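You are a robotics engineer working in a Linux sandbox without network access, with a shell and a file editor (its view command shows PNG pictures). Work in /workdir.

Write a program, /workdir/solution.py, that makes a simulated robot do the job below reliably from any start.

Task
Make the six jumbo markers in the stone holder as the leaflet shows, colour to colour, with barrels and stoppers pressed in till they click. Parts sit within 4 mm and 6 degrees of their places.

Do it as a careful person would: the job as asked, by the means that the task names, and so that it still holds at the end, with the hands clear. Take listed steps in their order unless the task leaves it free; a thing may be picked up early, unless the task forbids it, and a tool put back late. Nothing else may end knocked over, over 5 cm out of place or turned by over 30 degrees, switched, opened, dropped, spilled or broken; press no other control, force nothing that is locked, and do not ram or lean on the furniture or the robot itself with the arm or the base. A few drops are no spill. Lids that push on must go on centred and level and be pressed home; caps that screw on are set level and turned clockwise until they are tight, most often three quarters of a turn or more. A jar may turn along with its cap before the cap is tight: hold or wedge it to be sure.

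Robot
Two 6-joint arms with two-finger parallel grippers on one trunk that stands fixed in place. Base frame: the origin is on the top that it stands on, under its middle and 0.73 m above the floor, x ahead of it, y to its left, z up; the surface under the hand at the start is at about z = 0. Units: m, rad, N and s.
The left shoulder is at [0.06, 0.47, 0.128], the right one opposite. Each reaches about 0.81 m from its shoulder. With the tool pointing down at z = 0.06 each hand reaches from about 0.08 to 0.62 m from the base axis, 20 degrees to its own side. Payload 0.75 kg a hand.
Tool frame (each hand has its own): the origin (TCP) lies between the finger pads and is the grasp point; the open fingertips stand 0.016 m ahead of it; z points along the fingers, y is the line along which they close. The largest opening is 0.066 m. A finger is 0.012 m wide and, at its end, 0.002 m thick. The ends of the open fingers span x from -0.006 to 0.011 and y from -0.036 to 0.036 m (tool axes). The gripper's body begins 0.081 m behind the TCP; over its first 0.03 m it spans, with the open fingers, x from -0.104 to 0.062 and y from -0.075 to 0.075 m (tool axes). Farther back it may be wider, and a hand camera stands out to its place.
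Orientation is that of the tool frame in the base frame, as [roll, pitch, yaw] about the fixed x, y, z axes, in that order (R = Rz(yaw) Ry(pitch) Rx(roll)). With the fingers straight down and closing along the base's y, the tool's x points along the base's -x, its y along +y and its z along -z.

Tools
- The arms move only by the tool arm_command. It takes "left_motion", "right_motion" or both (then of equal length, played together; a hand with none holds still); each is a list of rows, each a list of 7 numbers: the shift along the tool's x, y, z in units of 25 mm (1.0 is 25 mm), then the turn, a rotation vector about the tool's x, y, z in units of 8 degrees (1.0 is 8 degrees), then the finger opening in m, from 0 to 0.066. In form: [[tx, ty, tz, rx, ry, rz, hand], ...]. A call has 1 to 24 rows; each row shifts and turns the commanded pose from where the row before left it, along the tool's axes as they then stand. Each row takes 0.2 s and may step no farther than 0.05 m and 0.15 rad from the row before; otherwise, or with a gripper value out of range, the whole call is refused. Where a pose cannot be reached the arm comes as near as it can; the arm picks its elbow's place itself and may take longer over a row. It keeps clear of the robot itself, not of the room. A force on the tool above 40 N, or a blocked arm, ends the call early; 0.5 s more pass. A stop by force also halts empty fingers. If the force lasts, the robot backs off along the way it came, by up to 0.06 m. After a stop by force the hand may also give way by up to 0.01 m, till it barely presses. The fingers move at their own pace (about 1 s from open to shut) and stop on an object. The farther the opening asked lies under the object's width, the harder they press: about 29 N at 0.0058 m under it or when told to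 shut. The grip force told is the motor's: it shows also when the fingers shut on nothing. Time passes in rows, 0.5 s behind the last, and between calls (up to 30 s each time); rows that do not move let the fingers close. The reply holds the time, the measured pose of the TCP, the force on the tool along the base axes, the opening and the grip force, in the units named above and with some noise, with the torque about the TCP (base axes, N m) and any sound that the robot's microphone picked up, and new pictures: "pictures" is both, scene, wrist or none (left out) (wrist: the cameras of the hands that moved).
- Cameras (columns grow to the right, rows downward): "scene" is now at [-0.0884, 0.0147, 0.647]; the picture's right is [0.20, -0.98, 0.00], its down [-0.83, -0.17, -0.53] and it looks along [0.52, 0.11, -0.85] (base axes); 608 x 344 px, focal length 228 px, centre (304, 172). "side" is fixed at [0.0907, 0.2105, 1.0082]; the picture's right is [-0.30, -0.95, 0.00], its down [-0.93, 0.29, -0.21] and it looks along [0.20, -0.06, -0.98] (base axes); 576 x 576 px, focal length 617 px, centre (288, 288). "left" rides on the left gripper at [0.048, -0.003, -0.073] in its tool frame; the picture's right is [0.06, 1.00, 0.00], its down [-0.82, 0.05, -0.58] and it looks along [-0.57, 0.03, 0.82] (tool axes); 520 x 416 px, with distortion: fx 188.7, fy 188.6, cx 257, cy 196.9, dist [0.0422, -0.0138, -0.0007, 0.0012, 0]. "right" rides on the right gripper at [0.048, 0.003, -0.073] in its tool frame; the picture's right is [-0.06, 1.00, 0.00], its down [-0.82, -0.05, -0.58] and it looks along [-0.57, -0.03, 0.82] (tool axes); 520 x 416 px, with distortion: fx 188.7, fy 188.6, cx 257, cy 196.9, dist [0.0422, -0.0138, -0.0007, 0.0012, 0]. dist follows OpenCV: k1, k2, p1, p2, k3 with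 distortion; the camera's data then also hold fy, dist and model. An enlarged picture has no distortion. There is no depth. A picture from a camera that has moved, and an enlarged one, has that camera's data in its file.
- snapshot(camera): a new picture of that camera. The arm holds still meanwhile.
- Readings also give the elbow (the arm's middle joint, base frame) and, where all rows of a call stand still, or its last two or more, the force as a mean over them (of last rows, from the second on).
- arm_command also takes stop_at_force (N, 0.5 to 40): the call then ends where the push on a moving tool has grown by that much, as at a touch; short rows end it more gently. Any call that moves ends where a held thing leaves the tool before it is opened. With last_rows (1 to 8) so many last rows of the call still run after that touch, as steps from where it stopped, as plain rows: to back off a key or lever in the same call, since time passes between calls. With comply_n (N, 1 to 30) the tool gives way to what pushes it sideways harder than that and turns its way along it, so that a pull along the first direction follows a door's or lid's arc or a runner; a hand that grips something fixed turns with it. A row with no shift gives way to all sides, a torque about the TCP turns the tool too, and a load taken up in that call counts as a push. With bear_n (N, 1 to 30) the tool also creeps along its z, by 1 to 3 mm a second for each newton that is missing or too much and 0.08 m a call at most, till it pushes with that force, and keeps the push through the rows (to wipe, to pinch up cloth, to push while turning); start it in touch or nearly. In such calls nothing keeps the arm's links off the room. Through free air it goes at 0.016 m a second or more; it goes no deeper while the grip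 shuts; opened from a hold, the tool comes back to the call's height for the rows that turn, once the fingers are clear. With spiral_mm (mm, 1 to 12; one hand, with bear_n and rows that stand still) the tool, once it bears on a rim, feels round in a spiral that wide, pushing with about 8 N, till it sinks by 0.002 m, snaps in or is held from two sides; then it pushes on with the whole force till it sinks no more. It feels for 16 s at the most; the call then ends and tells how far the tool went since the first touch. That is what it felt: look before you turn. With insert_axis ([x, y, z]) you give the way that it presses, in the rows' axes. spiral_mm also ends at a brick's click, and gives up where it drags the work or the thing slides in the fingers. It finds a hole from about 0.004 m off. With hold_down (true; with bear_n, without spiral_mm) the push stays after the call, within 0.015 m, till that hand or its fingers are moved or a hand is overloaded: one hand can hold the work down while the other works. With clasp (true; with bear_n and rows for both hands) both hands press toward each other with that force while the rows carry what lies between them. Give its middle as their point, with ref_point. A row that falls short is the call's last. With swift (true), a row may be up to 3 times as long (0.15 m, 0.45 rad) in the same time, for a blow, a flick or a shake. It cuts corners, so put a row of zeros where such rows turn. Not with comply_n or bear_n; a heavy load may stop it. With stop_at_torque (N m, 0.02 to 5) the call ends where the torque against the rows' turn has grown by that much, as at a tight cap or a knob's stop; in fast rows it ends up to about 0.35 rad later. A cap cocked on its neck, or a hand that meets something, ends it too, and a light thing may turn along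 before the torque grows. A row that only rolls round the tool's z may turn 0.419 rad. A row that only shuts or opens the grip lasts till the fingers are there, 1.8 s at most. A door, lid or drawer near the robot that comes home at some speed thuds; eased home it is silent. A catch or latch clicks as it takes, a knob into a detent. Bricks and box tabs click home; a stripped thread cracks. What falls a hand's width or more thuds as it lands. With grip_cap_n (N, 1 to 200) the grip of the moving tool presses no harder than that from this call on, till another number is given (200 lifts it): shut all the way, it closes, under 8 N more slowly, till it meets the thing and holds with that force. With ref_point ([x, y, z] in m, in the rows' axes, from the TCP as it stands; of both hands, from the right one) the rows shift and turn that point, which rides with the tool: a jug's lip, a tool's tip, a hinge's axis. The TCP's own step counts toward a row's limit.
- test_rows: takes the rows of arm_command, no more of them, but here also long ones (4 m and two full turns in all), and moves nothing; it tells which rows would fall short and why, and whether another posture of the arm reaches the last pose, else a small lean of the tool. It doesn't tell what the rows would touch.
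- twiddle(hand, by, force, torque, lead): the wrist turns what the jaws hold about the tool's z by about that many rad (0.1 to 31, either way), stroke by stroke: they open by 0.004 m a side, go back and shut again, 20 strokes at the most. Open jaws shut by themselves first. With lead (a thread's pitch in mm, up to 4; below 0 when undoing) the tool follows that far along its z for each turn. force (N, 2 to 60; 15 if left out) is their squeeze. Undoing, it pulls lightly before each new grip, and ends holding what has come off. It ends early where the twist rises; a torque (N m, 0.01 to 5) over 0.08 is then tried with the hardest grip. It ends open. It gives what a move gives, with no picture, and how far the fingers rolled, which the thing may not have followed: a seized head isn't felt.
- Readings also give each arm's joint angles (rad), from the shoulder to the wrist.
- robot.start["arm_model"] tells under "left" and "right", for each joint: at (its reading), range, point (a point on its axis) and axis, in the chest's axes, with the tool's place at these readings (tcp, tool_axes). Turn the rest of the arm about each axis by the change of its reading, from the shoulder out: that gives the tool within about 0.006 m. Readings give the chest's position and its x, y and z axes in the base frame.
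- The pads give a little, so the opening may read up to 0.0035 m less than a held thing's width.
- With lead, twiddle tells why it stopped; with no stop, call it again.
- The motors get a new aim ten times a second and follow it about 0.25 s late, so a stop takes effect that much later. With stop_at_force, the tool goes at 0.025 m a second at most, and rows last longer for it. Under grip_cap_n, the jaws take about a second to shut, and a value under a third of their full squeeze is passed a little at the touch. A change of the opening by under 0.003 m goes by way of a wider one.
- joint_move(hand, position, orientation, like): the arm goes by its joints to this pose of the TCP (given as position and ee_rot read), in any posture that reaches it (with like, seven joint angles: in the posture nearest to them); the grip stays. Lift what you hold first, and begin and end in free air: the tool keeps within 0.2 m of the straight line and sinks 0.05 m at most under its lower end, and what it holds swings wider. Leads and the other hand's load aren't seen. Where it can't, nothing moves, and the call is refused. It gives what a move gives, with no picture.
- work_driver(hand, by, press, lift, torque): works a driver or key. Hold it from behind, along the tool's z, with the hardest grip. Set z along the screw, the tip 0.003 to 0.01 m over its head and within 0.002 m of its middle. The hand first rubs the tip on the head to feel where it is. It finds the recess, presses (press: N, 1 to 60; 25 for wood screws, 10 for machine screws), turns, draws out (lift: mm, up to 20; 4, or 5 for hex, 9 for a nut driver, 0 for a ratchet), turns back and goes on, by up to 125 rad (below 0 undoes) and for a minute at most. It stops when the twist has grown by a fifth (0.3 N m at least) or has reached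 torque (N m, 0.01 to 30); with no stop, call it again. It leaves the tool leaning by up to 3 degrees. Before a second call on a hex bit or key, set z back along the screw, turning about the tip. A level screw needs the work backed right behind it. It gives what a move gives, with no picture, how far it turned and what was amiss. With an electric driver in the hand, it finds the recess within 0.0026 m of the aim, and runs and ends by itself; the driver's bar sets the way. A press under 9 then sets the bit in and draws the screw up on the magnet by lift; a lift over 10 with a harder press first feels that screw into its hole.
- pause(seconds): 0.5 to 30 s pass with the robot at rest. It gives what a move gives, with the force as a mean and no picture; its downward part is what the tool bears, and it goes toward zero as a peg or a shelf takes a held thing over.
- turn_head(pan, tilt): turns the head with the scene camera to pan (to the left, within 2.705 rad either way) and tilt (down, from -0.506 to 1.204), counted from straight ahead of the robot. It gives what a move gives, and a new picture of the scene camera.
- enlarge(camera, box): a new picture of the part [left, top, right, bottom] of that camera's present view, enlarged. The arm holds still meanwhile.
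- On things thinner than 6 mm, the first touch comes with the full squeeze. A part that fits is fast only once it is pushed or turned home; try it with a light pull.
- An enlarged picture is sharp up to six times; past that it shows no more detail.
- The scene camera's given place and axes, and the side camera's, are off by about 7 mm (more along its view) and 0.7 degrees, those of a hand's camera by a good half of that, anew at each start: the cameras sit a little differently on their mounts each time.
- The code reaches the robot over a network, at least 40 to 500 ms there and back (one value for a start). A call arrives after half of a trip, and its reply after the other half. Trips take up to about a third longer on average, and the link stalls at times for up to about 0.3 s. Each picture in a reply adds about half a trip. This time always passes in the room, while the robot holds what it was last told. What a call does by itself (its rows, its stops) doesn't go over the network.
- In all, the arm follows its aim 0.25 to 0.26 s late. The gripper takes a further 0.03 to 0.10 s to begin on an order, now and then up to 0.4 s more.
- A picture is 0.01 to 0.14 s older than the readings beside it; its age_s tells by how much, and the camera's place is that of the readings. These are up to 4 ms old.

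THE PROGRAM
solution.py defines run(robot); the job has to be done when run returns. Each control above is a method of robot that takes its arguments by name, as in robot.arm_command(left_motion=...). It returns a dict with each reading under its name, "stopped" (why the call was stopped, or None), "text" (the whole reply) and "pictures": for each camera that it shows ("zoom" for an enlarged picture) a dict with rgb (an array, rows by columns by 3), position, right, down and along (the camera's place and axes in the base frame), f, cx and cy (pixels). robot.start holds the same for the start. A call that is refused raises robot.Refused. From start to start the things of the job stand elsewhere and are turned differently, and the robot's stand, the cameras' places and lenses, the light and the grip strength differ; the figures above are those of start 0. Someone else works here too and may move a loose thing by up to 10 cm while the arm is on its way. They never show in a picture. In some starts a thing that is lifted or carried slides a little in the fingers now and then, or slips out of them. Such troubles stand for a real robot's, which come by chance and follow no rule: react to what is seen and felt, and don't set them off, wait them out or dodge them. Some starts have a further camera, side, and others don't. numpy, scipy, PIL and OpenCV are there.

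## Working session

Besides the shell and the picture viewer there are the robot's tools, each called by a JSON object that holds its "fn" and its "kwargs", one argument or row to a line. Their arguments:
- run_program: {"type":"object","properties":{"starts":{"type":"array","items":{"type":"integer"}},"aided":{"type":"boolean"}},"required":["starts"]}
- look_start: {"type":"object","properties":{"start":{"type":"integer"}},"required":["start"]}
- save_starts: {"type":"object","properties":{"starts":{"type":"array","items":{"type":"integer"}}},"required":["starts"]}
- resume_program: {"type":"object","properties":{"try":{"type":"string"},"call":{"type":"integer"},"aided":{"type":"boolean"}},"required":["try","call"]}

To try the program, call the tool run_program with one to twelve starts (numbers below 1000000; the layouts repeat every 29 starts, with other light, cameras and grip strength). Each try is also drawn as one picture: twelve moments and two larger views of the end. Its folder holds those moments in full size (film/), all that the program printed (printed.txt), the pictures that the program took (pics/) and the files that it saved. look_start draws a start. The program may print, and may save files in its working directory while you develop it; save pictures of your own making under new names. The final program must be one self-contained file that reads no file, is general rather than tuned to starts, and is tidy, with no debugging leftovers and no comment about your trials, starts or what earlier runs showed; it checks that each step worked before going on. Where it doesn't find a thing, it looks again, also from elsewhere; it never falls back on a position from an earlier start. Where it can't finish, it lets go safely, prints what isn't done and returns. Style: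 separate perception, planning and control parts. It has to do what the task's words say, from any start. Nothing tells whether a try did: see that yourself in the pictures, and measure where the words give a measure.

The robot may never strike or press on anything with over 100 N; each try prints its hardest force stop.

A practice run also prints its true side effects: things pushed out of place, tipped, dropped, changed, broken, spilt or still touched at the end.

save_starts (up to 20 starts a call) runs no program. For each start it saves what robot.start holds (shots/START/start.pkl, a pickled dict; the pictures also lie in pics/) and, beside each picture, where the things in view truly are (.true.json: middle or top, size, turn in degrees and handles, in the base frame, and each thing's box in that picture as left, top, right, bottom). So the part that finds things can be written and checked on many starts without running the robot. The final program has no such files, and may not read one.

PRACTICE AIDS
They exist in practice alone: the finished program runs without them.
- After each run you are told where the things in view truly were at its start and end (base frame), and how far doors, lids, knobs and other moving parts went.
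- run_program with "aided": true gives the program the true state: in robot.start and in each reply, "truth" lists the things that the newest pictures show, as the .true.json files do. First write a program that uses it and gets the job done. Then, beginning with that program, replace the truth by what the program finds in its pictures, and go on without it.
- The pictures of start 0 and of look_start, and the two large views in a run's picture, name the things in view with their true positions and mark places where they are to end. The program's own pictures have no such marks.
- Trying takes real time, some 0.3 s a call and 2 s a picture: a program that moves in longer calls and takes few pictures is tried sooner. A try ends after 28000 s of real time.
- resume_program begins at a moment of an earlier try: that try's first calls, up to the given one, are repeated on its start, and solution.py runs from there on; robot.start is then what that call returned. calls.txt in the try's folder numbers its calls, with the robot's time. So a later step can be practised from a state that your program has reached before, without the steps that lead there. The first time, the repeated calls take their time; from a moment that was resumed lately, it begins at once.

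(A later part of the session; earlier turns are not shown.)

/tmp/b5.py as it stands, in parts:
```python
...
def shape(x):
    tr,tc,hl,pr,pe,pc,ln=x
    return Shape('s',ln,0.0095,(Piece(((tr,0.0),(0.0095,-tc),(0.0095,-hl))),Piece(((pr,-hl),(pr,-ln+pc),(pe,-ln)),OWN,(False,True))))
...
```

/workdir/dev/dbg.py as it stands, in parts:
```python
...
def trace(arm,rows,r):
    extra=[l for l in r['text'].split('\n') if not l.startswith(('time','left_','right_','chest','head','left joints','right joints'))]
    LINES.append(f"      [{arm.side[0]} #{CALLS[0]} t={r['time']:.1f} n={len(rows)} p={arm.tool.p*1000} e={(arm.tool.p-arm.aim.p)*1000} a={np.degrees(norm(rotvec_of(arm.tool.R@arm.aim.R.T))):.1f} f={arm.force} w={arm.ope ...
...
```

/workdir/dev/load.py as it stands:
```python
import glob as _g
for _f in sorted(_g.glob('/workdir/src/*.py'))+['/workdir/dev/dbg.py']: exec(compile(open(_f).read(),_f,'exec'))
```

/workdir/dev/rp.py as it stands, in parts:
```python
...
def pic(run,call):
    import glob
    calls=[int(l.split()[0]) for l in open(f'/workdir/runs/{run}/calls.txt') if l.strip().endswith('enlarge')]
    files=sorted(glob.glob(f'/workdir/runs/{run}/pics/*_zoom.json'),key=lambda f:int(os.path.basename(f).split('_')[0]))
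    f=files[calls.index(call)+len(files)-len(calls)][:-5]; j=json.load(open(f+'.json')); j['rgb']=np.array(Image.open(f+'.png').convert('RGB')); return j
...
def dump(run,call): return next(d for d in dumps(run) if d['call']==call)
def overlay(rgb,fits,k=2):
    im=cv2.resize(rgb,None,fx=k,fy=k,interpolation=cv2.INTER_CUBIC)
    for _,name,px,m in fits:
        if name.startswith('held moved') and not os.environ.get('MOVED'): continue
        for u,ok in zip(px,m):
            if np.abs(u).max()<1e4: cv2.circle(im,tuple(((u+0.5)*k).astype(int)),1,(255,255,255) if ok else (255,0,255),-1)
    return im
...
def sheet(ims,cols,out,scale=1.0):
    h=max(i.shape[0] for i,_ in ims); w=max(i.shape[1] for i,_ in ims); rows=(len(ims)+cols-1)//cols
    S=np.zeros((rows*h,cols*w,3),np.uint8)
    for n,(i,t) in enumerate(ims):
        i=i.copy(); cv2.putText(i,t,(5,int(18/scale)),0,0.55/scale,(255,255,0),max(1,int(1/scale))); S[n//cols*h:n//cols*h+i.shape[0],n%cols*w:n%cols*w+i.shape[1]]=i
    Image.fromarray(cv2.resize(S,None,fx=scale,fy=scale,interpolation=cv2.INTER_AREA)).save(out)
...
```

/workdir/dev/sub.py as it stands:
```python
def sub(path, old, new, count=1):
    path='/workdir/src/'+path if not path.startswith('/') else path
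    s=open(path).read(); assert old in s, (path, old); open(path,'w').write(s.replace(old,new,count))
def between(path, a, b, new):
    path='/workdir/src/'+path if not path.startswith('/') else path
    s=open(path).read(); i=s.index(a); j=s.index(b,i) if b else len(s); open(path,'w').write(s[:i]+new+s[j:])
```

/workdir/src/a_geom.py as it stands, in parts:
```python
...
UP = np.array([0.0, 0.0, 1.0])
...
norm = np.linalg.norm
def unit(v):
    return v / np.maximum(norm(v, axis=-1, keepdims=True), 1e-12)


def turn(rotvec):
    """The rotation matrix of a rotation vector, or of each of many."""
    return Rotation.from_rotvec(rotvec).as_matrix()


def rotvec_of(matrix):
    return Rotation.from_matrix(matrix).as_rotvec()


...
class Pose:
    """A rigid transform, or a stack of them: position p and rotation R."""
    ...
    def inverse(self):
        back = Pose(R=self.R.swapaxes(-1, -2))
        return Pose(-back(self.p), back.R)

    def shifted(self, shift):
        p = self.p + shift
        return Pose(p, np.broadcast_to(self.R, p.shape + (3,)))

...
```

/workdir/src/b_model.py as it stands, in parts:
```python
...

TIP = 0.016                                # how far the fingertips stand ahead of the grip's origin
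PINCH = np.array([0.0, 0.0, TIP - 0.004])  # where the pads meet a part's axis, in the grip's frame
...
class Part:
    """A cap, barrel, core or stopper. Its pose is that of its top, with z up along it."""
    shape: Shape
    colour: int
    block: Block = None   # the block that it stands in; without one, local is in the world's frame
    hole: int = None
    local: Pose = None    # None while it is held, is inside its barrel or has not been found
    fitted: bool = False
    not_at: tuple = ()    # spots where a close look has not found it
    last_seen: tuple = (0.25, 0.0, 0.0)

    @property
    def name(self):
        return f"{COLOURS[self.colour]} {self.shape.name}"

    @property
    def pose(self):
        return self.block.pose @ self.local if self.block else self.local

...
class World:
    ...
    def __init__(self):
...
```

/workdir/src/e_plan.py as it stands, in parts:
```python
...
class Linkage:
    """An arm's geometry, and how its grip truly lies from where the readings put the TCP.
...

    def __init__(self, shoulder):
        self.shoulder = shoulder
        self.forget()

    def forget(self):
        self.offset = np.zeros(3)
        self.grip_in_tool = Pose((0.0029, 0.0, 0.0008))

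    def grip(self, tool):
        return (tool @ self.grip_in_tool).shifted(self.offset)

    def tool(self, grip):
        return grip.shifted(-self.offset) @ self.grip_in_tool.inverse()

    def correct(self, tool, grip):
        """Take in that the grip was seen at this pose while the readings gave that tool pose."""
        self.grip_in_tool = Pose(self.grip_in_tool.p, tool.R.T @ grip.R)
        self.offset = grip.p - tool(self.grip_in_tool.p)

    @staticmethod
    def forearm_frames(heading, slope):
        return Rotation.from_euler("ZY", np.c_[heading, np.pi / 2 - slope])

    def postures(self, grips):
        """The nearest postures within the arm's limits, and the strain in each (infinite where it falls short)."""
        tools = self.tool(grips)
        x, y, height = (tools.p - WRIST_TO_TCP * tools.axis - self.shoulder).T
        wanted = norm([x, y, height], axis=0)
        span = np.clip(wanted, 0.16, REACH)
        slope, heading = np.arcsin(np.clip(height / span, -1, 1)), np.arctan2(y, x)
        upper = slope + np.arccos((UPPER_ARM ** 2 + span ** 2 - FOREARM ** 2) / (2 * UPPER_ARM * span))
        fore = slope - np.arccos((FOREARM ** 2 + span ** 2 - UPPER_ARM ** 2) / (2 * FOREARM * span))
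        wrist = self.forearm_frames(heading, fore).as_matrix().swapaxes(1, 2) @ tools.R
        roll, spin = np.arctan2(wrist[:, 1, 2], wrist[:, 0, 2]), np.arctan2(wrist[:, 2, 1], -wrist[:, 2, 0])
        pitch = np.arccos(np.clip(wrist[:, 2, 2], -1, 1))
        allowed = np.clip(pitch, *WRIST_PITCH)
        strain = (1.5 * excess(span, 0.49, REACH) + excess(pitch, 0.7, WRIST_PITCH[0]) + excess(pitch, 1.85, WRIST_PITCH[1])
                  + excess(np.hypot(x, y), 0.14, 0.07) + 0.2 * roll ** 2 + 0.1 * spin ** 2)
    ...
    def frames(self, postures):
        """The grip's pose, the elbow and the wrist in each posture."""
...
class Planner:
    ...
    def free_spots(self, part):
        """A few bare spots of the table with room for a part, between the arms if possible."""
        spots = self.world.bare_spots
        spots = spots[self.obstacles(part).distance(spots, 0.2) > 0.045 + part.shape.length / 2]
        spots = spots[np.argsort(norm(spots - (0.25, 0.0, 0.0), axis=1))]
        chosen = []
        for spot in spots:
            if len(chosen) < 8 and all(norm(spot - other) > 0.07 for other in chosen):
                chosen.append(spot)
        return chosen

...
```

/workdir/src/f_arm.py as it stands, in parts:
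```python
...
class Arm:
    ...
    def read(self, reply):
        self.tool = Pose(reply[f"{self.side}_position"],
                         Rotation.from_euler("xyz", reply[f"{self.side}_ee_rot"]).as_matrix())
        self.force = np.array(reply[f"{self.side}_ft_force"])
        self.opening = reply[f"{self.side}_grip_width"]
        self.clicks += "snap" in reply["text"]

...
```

View /tmp/see.png

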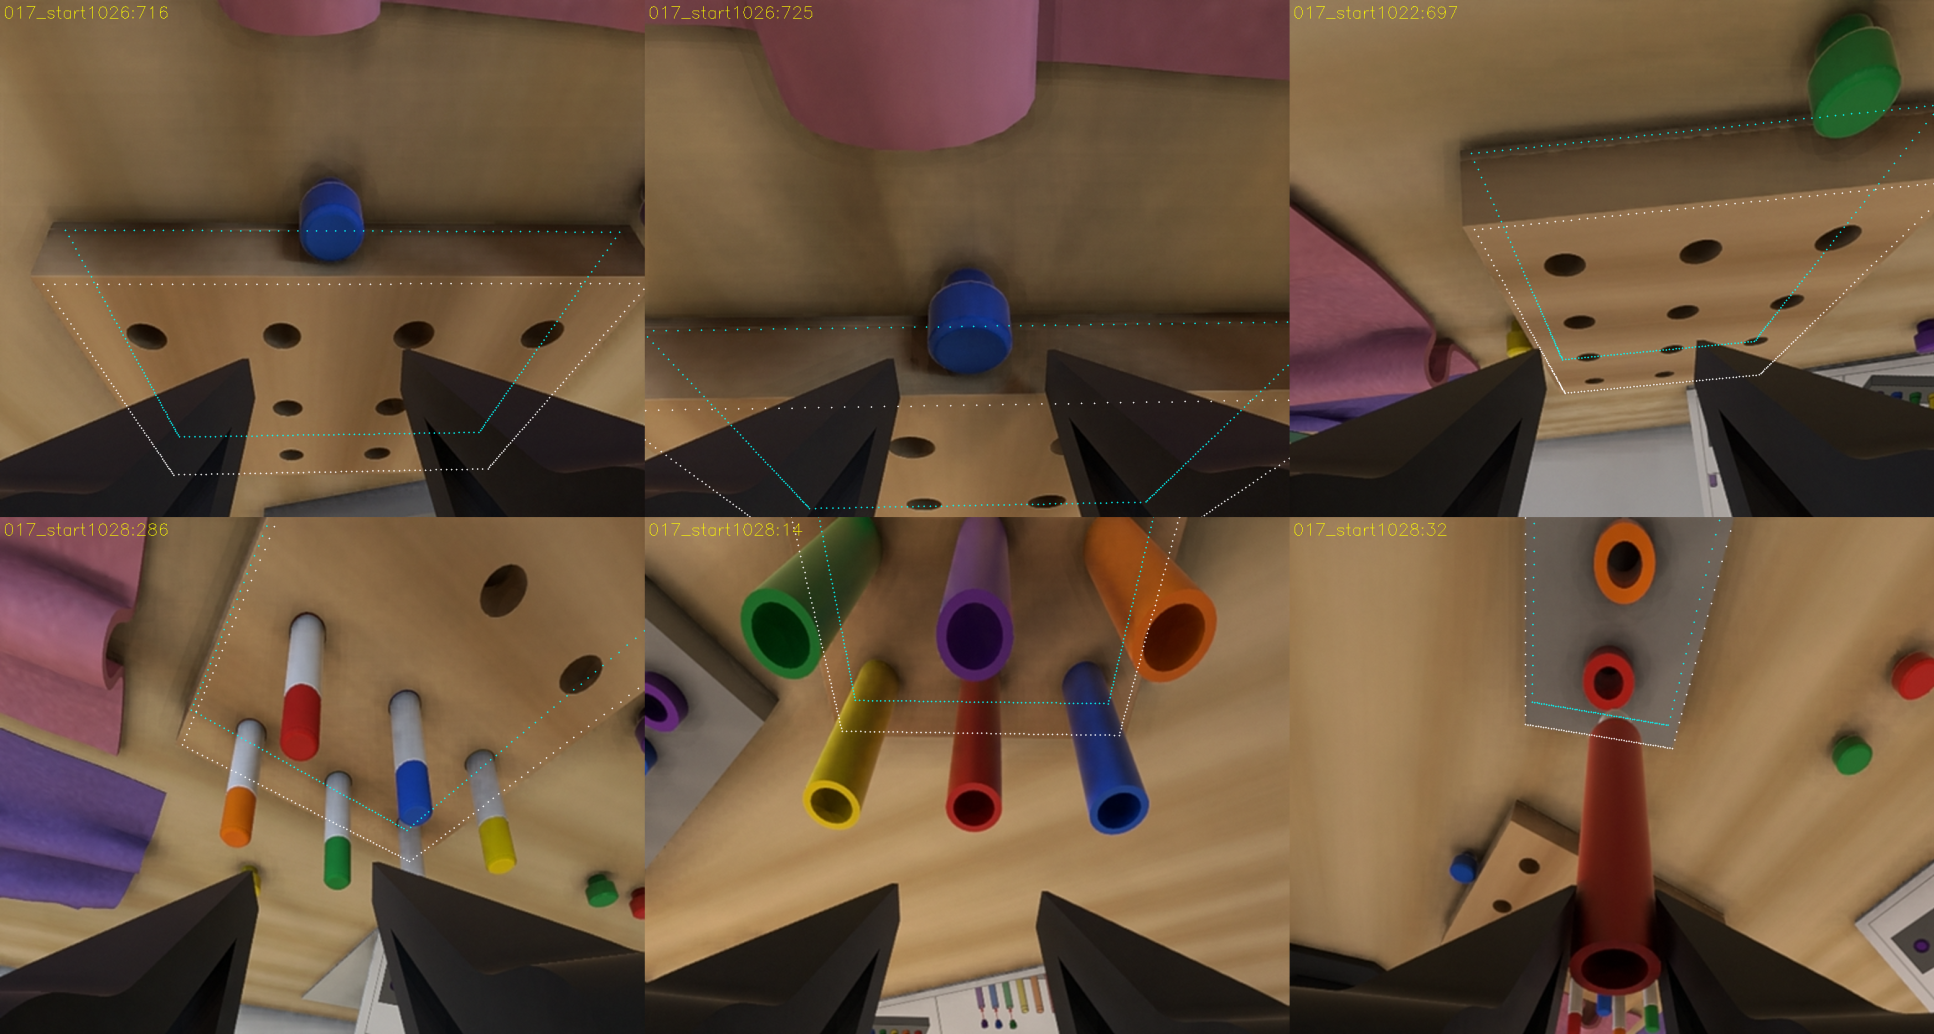

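```bash
cd /workdir; for s in 1029 1030 1021 1024; do echo == $s; grep -v '   loose' runs/017_start$s/trace.txt | grep -B19 -m1 'TROUBLE.*met some' | sed 's/np.float64//g' | cut -c1-165; done
```

```text
== 1029
      [r #937 t=1375.0 n=1 p=[277.4  10.1 101.2] e=[-0.4  -2.09  1.83] a=1.0 f=[-1.5 -6.7  0.3] w=17.7]  
      [r #938 t=1376.3 n=2 p=[278.3  14.7  54.8] e=[0.5  2.51 6.06] a=0.4 f=[-0.3  1.5  2.3] w=17.7]  
  LOOK #939 right span 0.012
    held kept purple stopper 50 0.85 [-3.49 -0.08  7.22] 59.99 [14.69  0.22 17.72]
    held moved purple stopper 51 0.85 [-3.51 -0.1   7.28] 60.09 [14.69  0.23 17.75]
    locate core rack 11 0.79 [ 3.92 -7.79 -4.57] [-0.    1.19  1.81]
      [r #940 t=1379.2 n=1 p=[277.7  13.   36.7] e=[0.38 2.98 6.24] a=0.5 f=[0.7 1.2 2.5] w=17.7]  
      [r #941 t=1380.3 n=1 p=[277.7  13.1  28.3] e=[0.35 3.44 6.19] a=0.5 f=[-0.3  1.1  2.4] w=17.7]  
      [r #942 t=1381.4 n=1 p=[278.   13.   25.5] e=[0.63 3.78 7.11] a=0.5 f=[-0.5  1.2  2. ] w=17.7]  
      [r #943 t=1382.5 n=1 p=[277.6  12.1  22.6] e=[0.35 3.27 6.4 ] a=0.5 f=[0.2 2.1 1.8] w=17.7]  
  lowered 0 [ 0.15  0.09 -1.08]
  LOOK #944 right span 0.004
    held kept purple stopper 49 0.83 [-3.49 -0.08  7.22] 59.99 [14.69  0.22 17.72]
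    held moved purple stopper 50 0.83 [-3.63 -0.11  7.5 ] 60.07 [14.57  0.19 17.97]
    locate holder 0 0.0 [0. 0. 0.] [0. 0. 0.]
      [r #945 t=1385.2 n=1 p=[278.1  12.5  18.3] e=[0.77 3.63 6.27] a=0.5 f=[0.2 1.4 3. ] w=17.7]  
      [r #946 t=1386.3 n=1 p=[278.2  12.5  18. ] e=[1.05 3.76 7.97] a=0.6 f=[0.  1.7 3.7] w=17.7]  
      [r #947 t=1387.4 n=1 p=[278.5  12.8  17.9] e=[1.58 4.2  9.87] a=0.9 f=[-0.6 -0.4  6.3] w=17.7]  
      [r #948 t=1388.5 n=1 p=[278.5  13.1  17.4] e=[ 1.97  4.79 11.37] a=1.2 f=[-0.2  3.   8.5] w=17.7]  
TROUBLE the right hand met something on its way down
== 1030
    held moved orange stopper 17 0.59 [ 7.9   0.17 -0.7 ] -28.16 [-2.01  0.57 17.81]
    locate holder 86 0.95 [-14.14  -4.99  -6.8 ] [ 0.17 -1.93  2.54]
  offset left [-11.96 -13.66  -2.33] [-3.62 -2.58  1.08]
      [l #726 t=821.3 n=5 p=[140.5  90.6 180.8] e=[ 0.41 -0.31 -5.84] a=1.2 f=[ 0.7 -9.9  1.2] w=17.9]  
      [l #727 t=822.9 n=5 p=[141.7  89.5  57.9] e=[ 1.61 -1.41  4.5 ] a=0.8 f=[-0.1 -0.6  2.2] w=17.9]  
  LOOK #728 left span 0.012
    held kept orange stopper 17 0.57 [ 7.51  0.14 -0.47] -23.67 [-0.92  0.55 18.75]
    held moved orange stopper 31 1.0 [3.51 0.12 6.13] -32.51 [-7.78  0.52 23.83]
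    locate holder 0 0.0 [2. 0. 0.] [0. 0. 0.]
      [l #729 t=825.0 n=2 p=[141.5  94.8  41.6] e=[2.83 1.73 1.48] a=0.7 f=[-1.3  7.4  0.4] w=17.9]  
      [l #730 t=825.8 n=1 p=[141.3  91.4  37. ] e=[3.83 1.15 1.28] a=0.7 f=[-0.7  7.3 -0.1] w=17.9]  
      [l #731 t=826.6 n=1 p=[140.1  90.4  36.3] e=[ 3.66 -0.02  2.58] a=0.8 f=[0.2 1.3 1.9] w=17.9]  
      [l #732 t=827.4 n=1 p=[140.1  90.6  34.6] e=[ 3.64 -0.95  2.88] a=1.0 f=[-0.3 -2.2  1.6] w=17.9]  
  lowered 0 [ 0.01  1.15 -0.96]
  LOOK #733 left span 0.004
    held kept orange stopper 30 0.97 [3.5  0.12 6.13] -32.51 [-7.78  0.52 23.83]
    locate holder 0 0.0 [0. 0. 0.] [0. 0. 0.]
      [l #734 t=828.6 n=1 p=[140.3  90.4  31.6] e=[ 3.84 -2.18  3.98] a=1.0 f=[ 0.3 -0.7  2.8] w=17.9]  
      [l #735 t=829.3 n=1 p=[140.   91.3  29.5] e=[ 3.7  -2.54  4.33] a=1.0 f=[ 0.9 -6.4  8.7] w=17.9]  
TROUBLE the left hand met something on its way down
== 1021
    held kept red stopper 30 0.97 [ 6.43 -0.17  3.72] -25.99 [-2.77 -0.17 22.6 ]
    locate holder 21 0.95 [-1.68 -1.52  5.77] [ 0.04  0.42 -0.02]
      [l #719 t=923.7 n=2 p=[164.9 136.  124.4] e=[ 0.74 -0.57 -3.66] a=0.5 f=[ 2.2 -6.4 -0.7] w=17.8]  
      [l #720 t=925.0 n=3 p=[165.2 135.1  59.9] e=[ 1.04 -1.47  4.83] a=0.7 f=[ 0.2 -0.8  2.6] w=17.8]  
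  LOOK #721 left span 0.012
    held kept red stopper 31 1.0 [ 6.34 -0.16  3.88] -26.01 [-2.87 -0.15 22.75]
    locate holder 0 0.0 [0. 0. 0.] [0. 0. 0.]
      [l #722 t=926.5 n=1 p=[164.9 135.8  42.8] e=[ 1.83 -2.28  5.08] a=0.7 f=[ 0.4 -1.7  2.6] w=17.8]  
      [l #723 t=927.4 n=1 p=[164.5 136.6  34.9] e=[ 2.24 -2.36  5.12] a=0.7 f=[ 0.1 -1.6  3.2] w=17.8]  
      [l #724 t=928.3 n=1 p=[164.7 136.4  30.9] e=[ 2.69 -2.66  4.72] a=0.8 f=[ 0.4 -1.   2. ] w=17.8]  
      [l #725 t=929.2 n=1 p=[164.1 137.3  28.4] e=[ 2.45 -1.97  4.22] a=0.7 f=[ 0.6 -0.9  2.6] w=17.8]  
  lowered 0 [-0.13 -0.53 -0.04]
  LOOK #726 left span 0.004
    held kept red stopper 30 0.97 [ 6.34 -0.17  3.88] -26.01 [-2.87 -0.15 22.75]
    locate holder 0 0.0 [0. 0. 0.] [0. 0. 0.]
      [l #727 t=930.7 n=1 p=[164.  137.   25.4] e=[ 2.42 -2.    4.82] a=0.7 f=[ 0.7 -1.4  2.8] w=17.8]  
      [l #728 t=931.6 n=1 p=[163.7 137.1  23.9] e=[ 2.13 -1.79  5.32] a=0.6 f=[0.2 0.4 2.4] w=17.8]  
      [l #729 t=932.6 n=1 p=[164.  137.   23.2] e=[ 2.29 -1.71  6.62] a=0.6 f=[ 0.1 -0.4  7.2] w=17.8]  
      [l #730 t=933.5 n=1 p=[163.9 136.9  23.1] e=[ 2.2  -1.68  8.52] a=0.6 f=[ 0.2  0.2 11.7] w=17.8]  
TROUBLE the left hand met something on its way down
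== 1024
      [r #807 t=1010.8 n=1 p=[ 107.8 -103.8   58.4] e=[0.84 2.42 4.57] a=1.0 f=[-0.2  1.1  2.4] w=17.6]  
  LOOK #808 right span 0.012
    held kept purple stopper 39 0.81 [-4.48 -0.02 15.1 ] 126.18 [12.47 -0.23  2.7 ]
    held moved purple stopper 39 0.81 [-5.14  0.   15.86] 124.43 [12.18 -0.34  3.99]
    locate holder 51 0.81 [-2.46  0.44 -0.55] [-0.31 -0.54 -0.25]
  offset right [-6.84 -2.67  2.38] [1.18 0.91 7.27]
      [r #809 t=1013.0 n=1 p=[ 109.2 -105.3   41.8] e=[1.38 3.07 5.22] a=1.0 f=[-1.1  1.5  1.5] w=17.6]  
      [r #810 t=1013.9 n=1 p=[ 109.5 -105.8   33.5] e=[1.88 2.97 5.04] a=1.0 f=[-0.6  1.1  2.6] w=17.6]  
      [r #811 t=1014.9 n=1 p=[ 109.4 -105.4   30. ] e=[2.12 3.52 5.09] a=1.0 f=[-0.4  0.8  2.9] w=17.6]  
      [r #812 t=1015.9 n=1 p=[ 109.5 -105.8   28.1] e=[2.51 3.46 5.19] a=1.0 f=[0.2 0.7 2. ] w=17.6]  
  lowered 0 [-0.69 -0.29 -1.06]
  LOOK #813 right span 0.004
    held kept purple stopper 39 0.81 [-4.48 -0.02 15.1 ] 126.18 [12.47 -0.23  2.7 ]
    held moved purple stopper 40 0.89 [-8.03  0.   19.  ] 116.57 [10.75 -0.27  9.61]
    locate holder 0 0.0 [0. 0. 0.] [0. 0. 0.]
      [r #814 t=1018.1 n=1 p=[ 109.6 -105.7   24. ] e=[2.96 3.71 5.25] a=1.1 f=[0.1 1.3 3.1] w=17.6]  
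      [r #815 t=1019.0 n=1 p=[ 109.6 -106.    22.4] e=[3.35 3.63 5.65] a=1.1 f=[0.6 1.3 3.6] w=17.6]  
      [r #816 t=1019.9 n=1 p=[ 109.7 -105.6   22.3] e=[3.85 4.09 7.55] a=1.3 f=[-0.6 -2.1  6.5] w=17.6]  
      [r #817 t=1020.9 n=1 p=[ 109.8 -105.4   22.2] e=[4.8  4.78 9.45] a=1.6 f=[-0.6 -1.3 10.2] w=17.6]  
TROUBLE the right hand met something on its way down
```

```bash
cd /workdir; export OMP_NUM_THREADS=1 OPENBLAS_NUM_THREADS=1; cat > /tmp/t6.py <<'E'
exec(open('/workdir/dev/rp.py').read())
ims=[]
for a in sys.argv[1:]:
    run,call=a.split(':'); run='017_start'+run; call=int(call); d=dump(run,call); rgb=pic(run,call)['rgb']
    for key in ('held kept','held moved'):
        F=[(c,'x',px,m) for c,n,px,m in d['fits'] if c==call and n.startswith(key)]
        im=overlay(rgb,F,3); ims.append((im[500:1150,480:1080],a+' '+key))
sheet(ims,4,'/tmp/see.png',0.8)
E
python3 /tmp/t6.py 1021:714 1030:722 1029:818 1019:322
```

```text
(no output)
```

View /tmp/see.png

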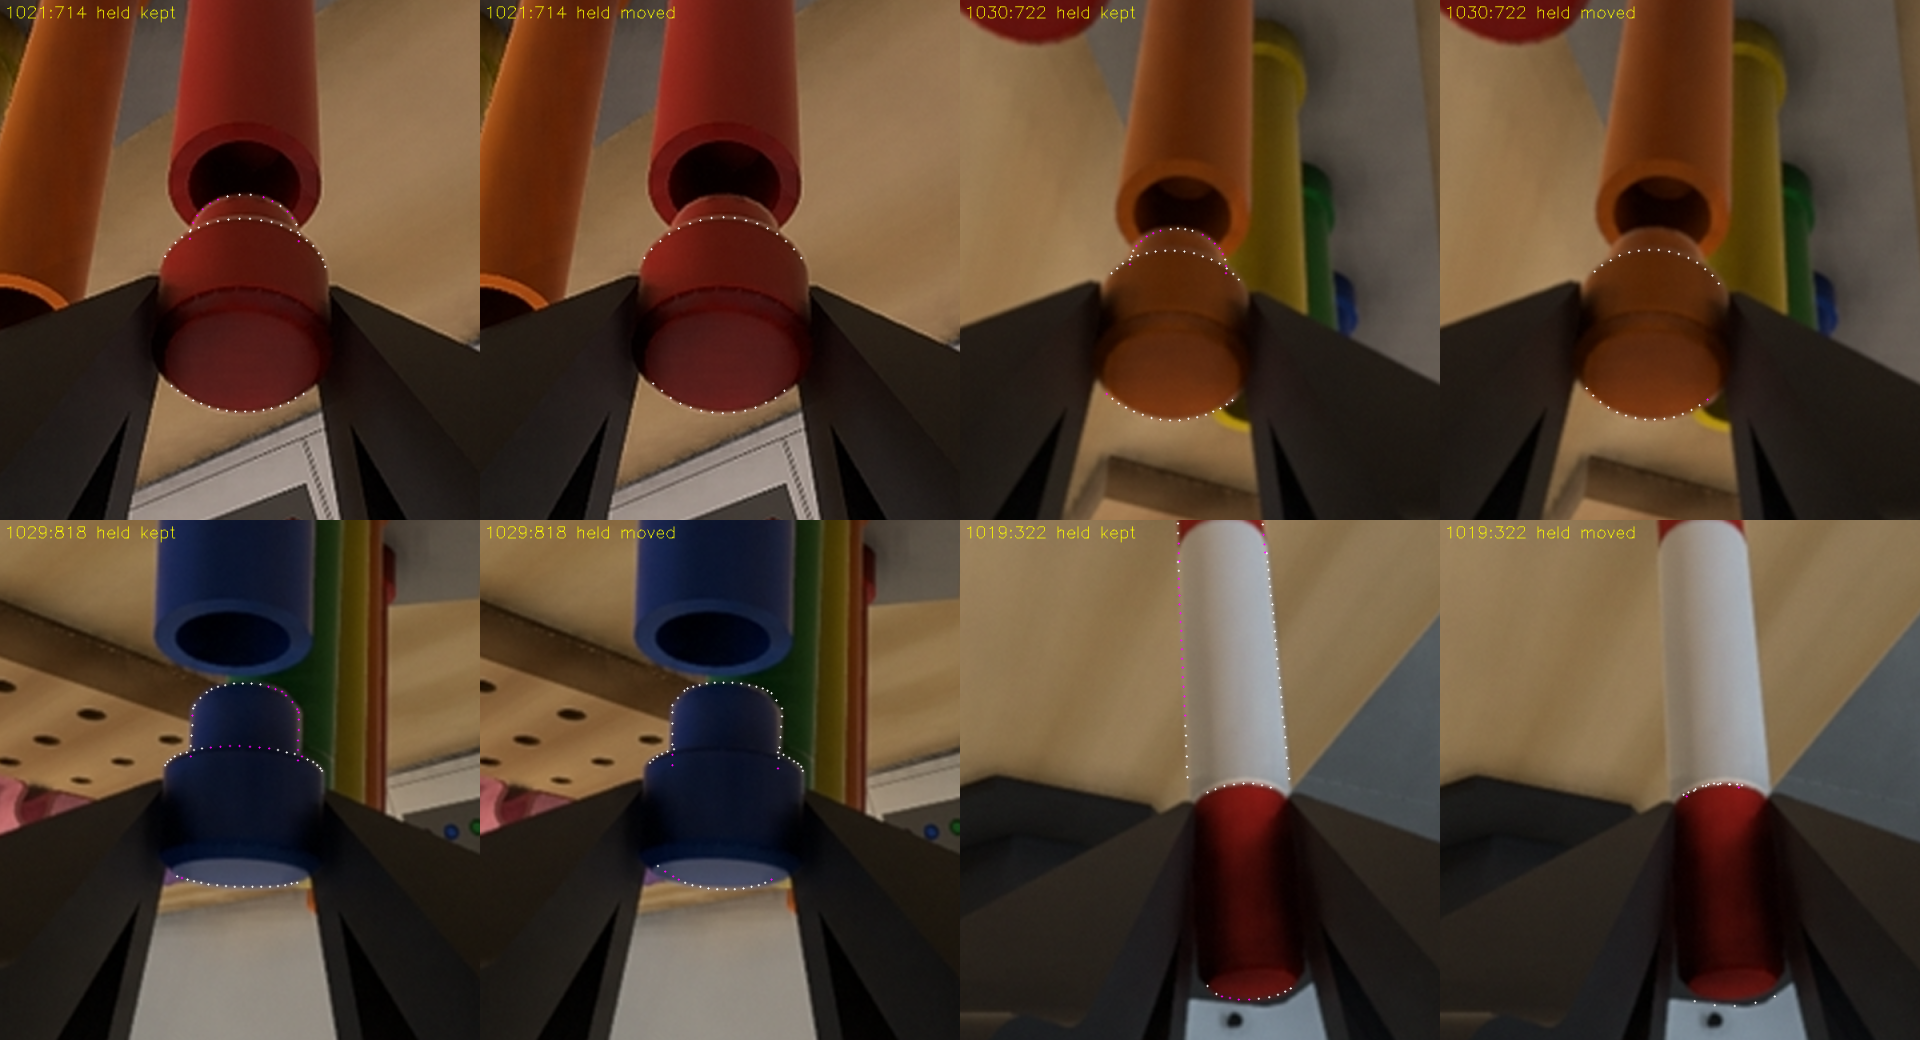

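```bash
cd /workdir; cat > /tmp/t7.py <<'E'
import re,numpy as np
np.set_printoptions(precision=1,suppress=True)
for n in range(1019,1031):
    L=open(f'/workdir/runs/017_start{n}/trace.txt').read().split('\n'); cur=None; last=None; out=[]
    for i,l in enumerate(L):
        if l.startswith('  took'): last=None
        if l.startswith('  LOOK'): cur=l.split()[1]; span=l.split()[-1]
        m=re.match(r'\s+held kept (\D+) (\d+) ([\d.]+) \[(.*)\] (\S+) \[(.*)\]',l)
        if m:
            c,s,sl,tip=int(m[2]),float(m[3]),float(m[5]),np.array(m[6].split(),float)
            m2=re.match(r'\s+held moved (\D+) (\d+) ([\d.]+) \[(.*)\] (\S+) \[(.*)\]',L[i+1]); acc=False
            if m2:
                c2,s2,sl2,tip2=int(m2[2]),float(m2[3]),float(m2[5]),np.array(m2[6].split(),float)
                mer=lambda c,s:c/(c/max(s,.01)+6)
                acc=mer(c2,s2)>mer(c,s)+0.1
                if acc: out.append(f'{cur} {span} {m[1]}: {c}/{s} -> {c2}/{s2} dslant {sl2-sl:.0f} dtip {tip2-tip}'); sl,tip=sl2,tip2
            if not acc and last is not None and np.linalg.norm(tip-last)>1.5: out.append(f'{cur} {span} {m[1]}: drift {c}/{s} {tip-last}')
            last=tip
    print(n); print('\n'.join('   '+o for o in out[:14]))
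E
python3 /tmp/t7.py
```

```text
1019
   #322 0.004 red ink core: 68/0.63 -> 19/0.9 dslant -56 dtip [-47.    0.3 -29.1]
1020
   #496 0.004 yellow ink core: 72/0.7 -> 86/0.82 dslant 0 dtip [0. 0. 1.]
   #884 0.004 purple stopper: 39/0.7 -> 47/0.81 dslant 2 dtip [ 0.6  0.1 -0.8]
1021
   #714 0.004 red stopper: 45/0.8 -> 31/1.0 dslant -47 dtip [-9.2 -0.2 -4.3]
   #1023 0.04 green stopper: 29/0.5 -> 60/0.92 dslant 4 dtip [-2.4 -0.6 12.8]
1022
   #490 0.012 green ink core: drift 91/0.83 [ 2.2  0.1 -1.1]
1023
   #548 0.04 purple ink core: 75/0.71 -> 87/0.89 dslant -5 dtip [-4.6 -0.2  0.5]
1024
   #544 0.012 purple ink core: drift 92/0.98 [-6.1 -0.3  1.1]
   #828 0.04 purple stopper: drift 38/0.79 [ 0.5  0.1 -1.5]
   #831 0.012 purple stopper: drift 43/0.9 [-0.6 -0.2  1.5]
1025
   #306 0.012 red ink core: drift 88/0.94 [-1.5  0.   0.2]
   #604 0.04 orange stopper: 32/0.7 -> 49/0.98 dslant 13 dtip [-0.4  0.1  3.5]
   #645 0.04 yellow stopper: 35/0.71 -> 47/0.94 dslant 10 dtip [-0.2  0.1  2.6]
   #778 0.004 purple stopper: 42/0.71 -> 49/0.82 dslant -1 dtip [-0.1  0.2 -0.3]
1026
   #435 0.012 green ink core: drift 89/0.9 [-2.9  0.1  0.6]
   #478 0.012 blue ink core: drift 94/0.97 [-3.6  0.1  0.7]
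   #793 0.012 purple stopper: 32/0.65 -> 49/0.91 dslant 4 dtip [ 0.1 -0.   0.9]
1027
   #633 0.004 purple ink core: 71/0.69 -> 82/0.8 dslant -0 dtip [ 0.1  0.1 -0.4]
   #733 0.004 red stopper: 41/0.79 -> 49/0.91 dslant -2 dtip [-0.6  0.1  0.7]
1028

1029
   #437 0.012 yellow ink core: drift 98/0.92 [ 0.  -0.1  1.5]
   #818 0.004 blue stopper: 46/0.67 -> 52/0.88 dslant 40 dtip [ 2.   0.  -3.9]
   #822 0.04 blue stopper: drift 52/0.84 [-0.7 -0.1  1.4]
1030
   #714 0.04 orange stopper: 30/0.61 -> 50/0.91 dslant 11 dtip [-0.6 -0.   3.7]
   #722 0.004 orange stopper: 40/0.74 -> 29/0.97 dslant -43 dtip [-7.5  0.1 -4.4]
   #725 0.04 orange stopper: drift 18/0.6 [ 4.5  0.2 -7. ]
   #728 0.012 orange stopper: 17/0.57 -> 31/1.0 dslant -9 dtip [-6.9 -0.   5.1]
   #767 0.04 orange stopper: 18/0.58 -> 33/0.73 dslant 36 dtip [11.7 -0.4  0.2]
   #770 0.04 orange stopper: 31/0.66 -> 45/0.82 dslant 21 dtip [0.1 0.7 4.7]
   #776 0.012 orange stopper: 42/0.79 -> 49/0.92 dslant 1 dtip [ 0.1 -0.1  0. ]
   #826 0.004 yellow stopper: 17/0.3 -> 33/0.61 dslant -2 dtip [-0.3  0.4 -0.1]
   #855 0.004 yellow stopper: 16/0.3 -> 35/0.62 dslant -2 dtip [ 0.   0.6 -0.9]
   #979 0.004 purple stopper: 38/0.73 -> 47/0.85 dslant 2 dtip [ 0.7  0.2 -0.9]
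   #1000 0.004 purple stopper: 36/0.69 -> 51/0.93 dslant 2 dtip [ 0.9  0.2 -1.1]
   #1025 0.004 purple stopper: 41/0.79 -> 52/0.95 dslant 2 dtip [ 0.7 -0.  -0.9]
```

```bash
cd /workdir; for s in $(grep -l 'heard.*pop' runs/017_start*/trace.txt); do echo == $s; grep -v '   loose' $s | grep -B9 -A8 'heard.*pop' | grep -v depth| sed 's/np.float64//g' | cut -c1-150; done; cat > /tmp/t8.py <<'E'
import re,numpy as np
np.set_printoptions(precision=1,suppress=True)
rows=[]
for n in range(1019,1031):
    L=open(f'/workdir/runs/017_start{n}/trace.txt').read().split('\n')
    def P(l):
        m=re.match(r'\s+\[(\w) #\d+ .*p=\[(.*?)\] e=\[(.*?)\]',l)
        return m and (m[1],np.array(m[2].split(),float),np.array(m[3].split(),float))
    for i,l in enumerate(L):
        if l.startswith('  took') and 'stopper' not in l and P(L[i+1]):
            s,p,e=P(L[i-1]); _,p2,e2=P(L[i+1]); sh=np.array([60,470 if s=='l' else -470,0]); r=(p-sh)*[1,1,0]; d=np.linalg.norm(r); r/=d; t=np.cross([0,0,1],r)
            rows.append([d,p[2],e@r,e@t,e[2],e2@r,e2@t,e2[2],(p2-p)@r,(p2-p)@t,'core' in l])
rows=np.array(rows); rows=rows[np.argsort(rows[:,0])]
print('reach z | e_down r t z | e_up r t z | moved r t')
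for r in rows[::6]: print(r)
E
python3 /tmp/t8.py
```

```text
== runs/017_start1020/trace.txt
      [l #678 t=923.9 n=1 p=[104.7 211.8 161.4] e=[ 1.73 -0.04  3.29] a=0.8 f=[0.  1.1 3.3] w=17.6]  
      [l #679 t=924.8 n=1 p=[104.9 211.9 158.6] e=[ 1.84 -0.09  3.49] a=0.8 f=[-0.2  0.2  3.5] w=17.6]  
      [l #680 t=925.6 n=1 p=[105.5 211.  156.6] e=[ 2.46 -1.11  4.49] a=0.9 f=[-0.2 -2.4  6.5] w=17.6]  
      [l #681 t=926.5 n=1 p=[105.7 210.4 155.7] e=[ 3.24 -2.75  6.57] a=1.6 f=[ 0.  -0.1 11. ] w=17.7]  heard: snap
      [l #682 t=927.3 n=1 p=[106.2 210.6 155.9] e=[0.5 0.2 2.2] a=1.1 f=[-2.   2.   2.6] w=17.7]  heard: pop
      [l #683 t=928.4 n=1 p=[107.6 211.  154. ] e=[1.9 0.6 0.3] a=0.8 f=[-0.8  2.5 -0.7] w=33.9]  heard: snap
      [l #684 t=929.2 n=1 p=[108.  212.7 191.9] e=[ 2.3   2.3  -6.02] a=0.8 f=[ 1.  -1.9 -3.7] w=33.9]  
  LOOK #685 left span 0.012
    locate holder 406 0.93 [0.24 0.24 0.31] [ 0.05 -0.08  0.5 ]
  offset left [15.98 -7.05  2.44] [-3.34 -1.14  0.41]
    measure red stopper 45 0.94 [-0.29 -1.34  0.22] [-0.   -0.02  1.  ]
  SEATED red stopper [-103.74   -2.14  153.16] [ 0.01 -0.02  1.  ]
TAKE orange stopper left 0.2 [0.39 0.04 0.02] [-0. -0.  1.]
== runs/017_start1026/trace.txt
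      [r #705 t=790.4 n=1 p=[218.   22.3 159. ] e=[ 1.98  2.67 13.17] a=2.1 f=[-0.2  1.5 12.5] w=17.6]  
      [r #706 t=791.2 n=1 p=[217.9  21.6 159. ] e=[ 2.49  2.92 16.09] a=2.4 f=[-1.  -2.1 12.5] w=17.6]  
      [r #707 t=792.0 n=1 p=[217.8  21.4 159. ] e=[ 2.96  2.97 19.03] a=2.7 f=[-0.5 -3.1 13.7] w=17.6]  
      [r #708 t=792.9 n=1 p=[217.7  21.5 158.5] e=[ 3.37  3.09 21.48] a=3.0 f=[-0.9 -2.4 16.2] w=17.9]  heard: snap
      [r #709 t=793.7 n=1 p=[217.7  21.5 158.5] e=[0. 0. 2.] a=0.9 f=[0.7 3.5 6.4] w=17.9]  heard: pop
      [r #710 t=795.6 n=1 p=[217.4  21.8 158.8] e=[-0.3  0.3  2.3] a=0.9 f=[-0.4 -0.3 -0.6] w=33.7]  
      [r #711 t=796.5 n=1 p=[217.1  19.9 182.6] e=[ -0.6   -1.6  -16.34] a=1.9 f=[ 0.7  0.5 -3.6] w=33.7]  
  LOOK #712 right span 0.012
    locate holder 456 0.95 [-0.05 -0.27  0.48] [-0.11 -0.02 -0.07]
  offset right [4.72 3.39 0.39] [0.22 0.51 0.8 ]
    measure green stopper 41 0.89 [ 0.7  -0.11 -0.25] [ 0. -0.  1.]
  SEATED green stopper [ 19.8   -0.09 151.93] [-0.  0.  1.]
TAKE blue stopper right 1.7 [ 0.33 -0.24  0.02] [-0. -0.  1.]
== runs/017_start1027/trace.txt
      [l #911 t=1512.8 n=1 p=[136.4 152.  158.8] e=[-0.3  -1.44  4.46] a=0.9 f=[-1.  -1.3  3.2] w=17.8]  
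      [l #912 t=1514.0 n=1 p=[136.4 151.2 158.2] e=[ 0.15 -2.32  6.86] a=1.1 f=[-0.4 -1.3  7.1] w=17.8]  
      [l #913 t=1515.2 n=1 p=[136.6 150.7 157.9] e=[ 1.17 -3.75  9.53] a=1.7 f=[-0.4  0.6  9.3] w=17.8]  
      [l #914 t=1516.3 n=1 p=[135.8 150.4 157.5] e=[ 1.47 -5.52 12.04] a=2.3 f=[-0.2 -0.3 13.2] w=17.8]  heard: snap
      [l #915 t=1517.6 n=1 p=[135.4 151.8 158.1] e=[-0.4  1.4  2.6] a=0.9 f=[0.3 3.7 1.6] w=17.8]  heard: pop
      [l #916 t=1519.0 n=1 p=[134.4 151.7 156.4] e=[-1.4  1.3  0.9] a=0.7 f=[-0.6  1.8  0.6] w=33.3]  
      [l #917 t=1520.2 n=1 p=[133.9 151.6 191.6] e=[-1.9   1.2  -6.34] a=1.0 f=[-0.8 -0.7 -3.2] w=33.3]  
  LOOK #918 left span 0.012
    locate holder 546 0.82 [0.83 0.09 0.97] [0.15 0.08 0.26]
  offset left [11.12 12.98  2.56] [-0.65 -0.37  1.06]
    measure blue stopper 40 0.87 [-1.31 -1.57  0.37] [-0.01 -0.01  1.  ]
  SEATED blue stopper [ 63.46   3.21 152.39] [0.01 0.01 1.  ]
TAKE purple stopper right 1.5 [ 0.47 -0.14  0.02] [0. 0. 1.]
reach z | e_down r t z | e_up r t z | moved r t
[159.3 130.8   0.4  -0.3   0.8  -2.2  -1.   -3.8  -2.6  -0.7   0. ]
[205.7 130.8   0.8   0.    1.6  -2.4   0.6  -5.1  -3.2   0.6   0. ]
[229.3 130.4   1.7   0.7   3.   -2.    0.7  -4.5  -3.8  -0.1   0. ]
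[252.3 134.9  -0.1  -1.5   2.3  -1.9  -2.   -5.1  -1.8  -0.5   0. ]
[266.2 128.    2.1  -1.2   3.2  -0.8   0.4  -5.7  -2.9   1.6   0. ]
[287.7 132.7  -0.3  -0.7   2.   -2.9  -1.4  -7.4  -2.5  -0.6   0. ]
[298.7 133.5   0.5  -0.8   3.8  -3.   -1.   -6.4  -3.5  -0.2   0. ]
[305.  128.2   1.    1.    2.1  -0.3   0.7  -7.4  -1.4  -0.3   0. ]
[321.4 130.1   1.   -1.4   1.5   0.2  -1.8  -6.3  -0.8  -0.4   0. ]
[327.8 132.9   1.   -0.9   2.8  -2.2  -1.2  -9.7  -3.2  -0.3   0. ]
[337.1  85.2   1.3  -0.7   4.5  -3.9  -1.2  -5.8  -5.2  -0.5   1. ]
[343.5 133.    0.7  -1.9   1.5  -1.6  -1.8  -7.3  -2.3   0.1   0. ]
[353.9 128.3   0.7  -0.2   3.1  -0.8  -0.3  -6.9  -1.6  -0.2   0. ]
[366.1 132.4   0.8  -0.4   3.6  -2.4  -0.   -6.9  -3.1   0.4   0. ]
[385.6 131.6   0.6   1.5   4.2  -1.4   0.8  -8.8  -2.   -0.7   0. ]
[392.1 133.2   1.3  -0.3   4.5  -1.3   0.2  -7.3  -2.6   0.5   0. ]
[401.8  85.5   1.6   0.2   4.4  -2.7  -0.8  -6.9  -4.3  -0.9   1. ]
[422.3  90.5   3.2  -0.2   3.2  -0.5  -0.9 -11.1  -3.7  -0.8   1. ]
[450.4  87.    0.7   0.3   3.5  -3.   -0.6 -11.4  -3.7  -0.9   1. ]
[463.2  82.9  -0.2  -0.4   1.6  -3.1  -0.2  -8.6  -2.8   0.3   1. ]
[498.1  62.8   1.7  -0.4   3.9  -1.4  -0.7 -10.2  -3.1  -0.4   1. ]
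[593.1  85.4   1.2  -2.    5.8  -2.1  -0.6 -17.   -3.3   1.4   1. ]
[614.5  78.5   0.6   1.3   5.2  -0.8   0.7 -19.9  -1.5  -0.7   1. ]
[622.2  85.2   2.1   2.5   3.6  -0.3   1.9 -18.5  -2.4  -0.6   1. ]
[635.   88.6   1.    1.9   1.   -1.1   1.3 -21.9  -2.1  -0.6   1. ]
[674.8  81.5   1.    0.   -3.5   0.4   0.5  -0.8  -0.5   0.5   1. ]
```

```bash
cd /workdir; export OMP_NUM_THREADS=1 OPENBLAS_NUM_THREADS=1; cat > /tmp/e1.py <<'E'
exec(open('/workdir/dev/sub.py').read())
between('e_plan.py','''    def __init__(self, shoulder):
        self.shoulder = shoulder
        self.forget()''','''    @staticmethod
    def forearm_frames''','''    def __init__(self, shoulder):
        self.shoulder = shoulder
        self.offset, self.grip_in_tool = np.zeros(3), Pose((0.0029, 0.0, 0.0008))
        self.sightings = []  # each a sensitivity and the error that was seen, scaled by how sure that is

    def grip(self, tool):
        return (tool @ self.grip_in_tool).shifted(self.offset)

    def tool(self, grip):
        return grip.shifted(-self.offset) @ self.grip_in_tool.inverse()

    def sensitivity(self, grip):
        """How the grip shifts and turns with likely errors of the joints, of the world's frame and of its own origin."""
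        _, (elbow,), (wrist,) = self.frames(self.postures(grip[None])[0])
        across, forearm = unit(np.cross(UP, wrist - self.shoulder)), unit(wrist - elbow)
        hinges = [(self.shoulder, 0.01 * UP), (self.shoulder, 0.01 * across), (elbow, 0.01 * across),
                  (wrist, 0.04 * forearm), (wrist, 0.04 * unit(np.cross(forearm, grip.axis))), (wrist, 0.05 * grip.axis)]
        hinges += [(MIDDLE, 0.01 * axis) for axis in np.eye(3)]
        return np.transpose([np.r_[np.cross(axis, grip.p - point), axis] for point, axis in hinges]
                            + [np.r_[shift, 0, 0, 0] for shift in (*0.01 * np.eye(3), *0.003 * grip.R.T)])

    def correct(self, tool, grip, weight):
        """Take in that the grip was seen at this pose while the readings gave that tool pose."""
        self.grip_in_tool.R = tool.R.T @ grip.R
        self.offset = grip.p - tool(self.grip_in_tool.p)
        error = np.r_[self.offset, rotvec_of(grip.R @ tool.R.T)]
        self.sightings.append(np.c_[self.sensitivity(grip), error] * weight / np.repeat([[0.0015], [0.007]], 3, axis=0))

    def expect(self, grip):
        """Take on the error that the sightings so far foretell near this grip pose."""
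        if self.sightings:
            rows = np.vstack(self.sightings[-40:])
            ways, seen = rows[:, :-1], rows[:, -1]
            error = self.sensitivity(grip) @ np.linalg.solve(ways.T @ ways + np.eye(ways.shape[1]), ways.T @ seen)
            self.offset, self.grip_in_tool.R = error[:3], turn(grip.R.T @ error[3:])

''')
sub('b_model.py','''TIP = 0.016 ''','''MIDDLE = np.array([0.25, 0.0, 0.0])        # of the table between the arms
TIP = 0.016 ''')
sub('b_model.py','last_seen: tuple = (0.25, 0.0, 0.0)','last_seen: tuple = tuple(MIDDLE)')
sub('e_plan.py','norm(spots - (0.25, 0.0, 0.0), axis=1)','norm(spots - MIDDLE, axis=1)')
E
python3 /tmp/e1.py; cat > /tmp/t3b.py <<'E'
exec(open('/workdir/dev/rp.py').read())
data=pickle.load(open('/tmp/calib.pkl','rb'))
def run(mem,spans):
    errs=[]
    for n,L in data.items():
        for side in ('left','right'):
            K=None
            for l in L:
                if l['side']!=side: continue
                tool,seen=Pose(*l['tool']),Pose(*l['seen'])
                K=K or Linkage(l['shoulder'])
                if l['span']==0.04 and K.sightings:
                    K.sightings=K.sightings[-mem:]; K.expect(K.grip(tool)); g=K.grip(tool); errs.append(np.r_[seen.p-g.p,rotvec_of(seen.R@g.R.T)])
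                if l['span'] in spans: K.correct(tool,seen,min(1,l['n']/200))
    e=np.array(errs)
    return np.percentile(norm(e[:,:3],axis=1),[50,90,99,100])*1000,np.percentile(abs(e[:,2]),[50,90,99,100])*1000,np.degrees(np.percentile(norm(e[:,3:6],axis=1),[50,90,99,100]))
for mem in (10,20,40):
    for spans in ((0.04,),(0.04,0.012,0.006,0.004)): print(mem,spans,run(mem,spans))
E
python3 /tmp/t3b.py
```

```text
10 (0.04,) (array([ 2.35,  5.68,  9.77, 12.43]), array([0.74, 2.27, 4.69, 6.99]), array([0.51, 1.12, 2.52, 3.49]))
10 (0.04, 0.012, 0.006, 0.004) (array([ 2.26,  5.74, 10.12, 15.77]), array([0.78, 2.48, 4.68, 6.62]), array([0.48, 1.14, 2.49, 3.54]))
20 (0.04,) (array([ 2.4 ,  5.76, 10.18, 12.59]), array([0.74, 2.45, 4.69, 6.99]), array([0.49, 1.11, 2.46, 3.49]))
20 (0.04, 0.012, 0.006, 0.004) (array([ 2.24,  5.94,  9.65, 12.82]), array([0.7 , 2.2 , 5.28, 6.62]), array([0.46, 1.07, 2.43, 3.45]))
40 (0.04,) (array([ 2.35,  5.81, 10.18, 12.59]), array([0.75, 2.46, 4.69, 6.99]), array([0.49, 1.09, 2.45, 3.49]))
40 (0.04, 0.012, 0.006, 0.004) (array([ 2.32,  5.91,  9.77, 11.93]), array([0.78, 2.35, 4.87, 6.62]), array([0.47, 1.13, 2.4 , 3.45]))
```

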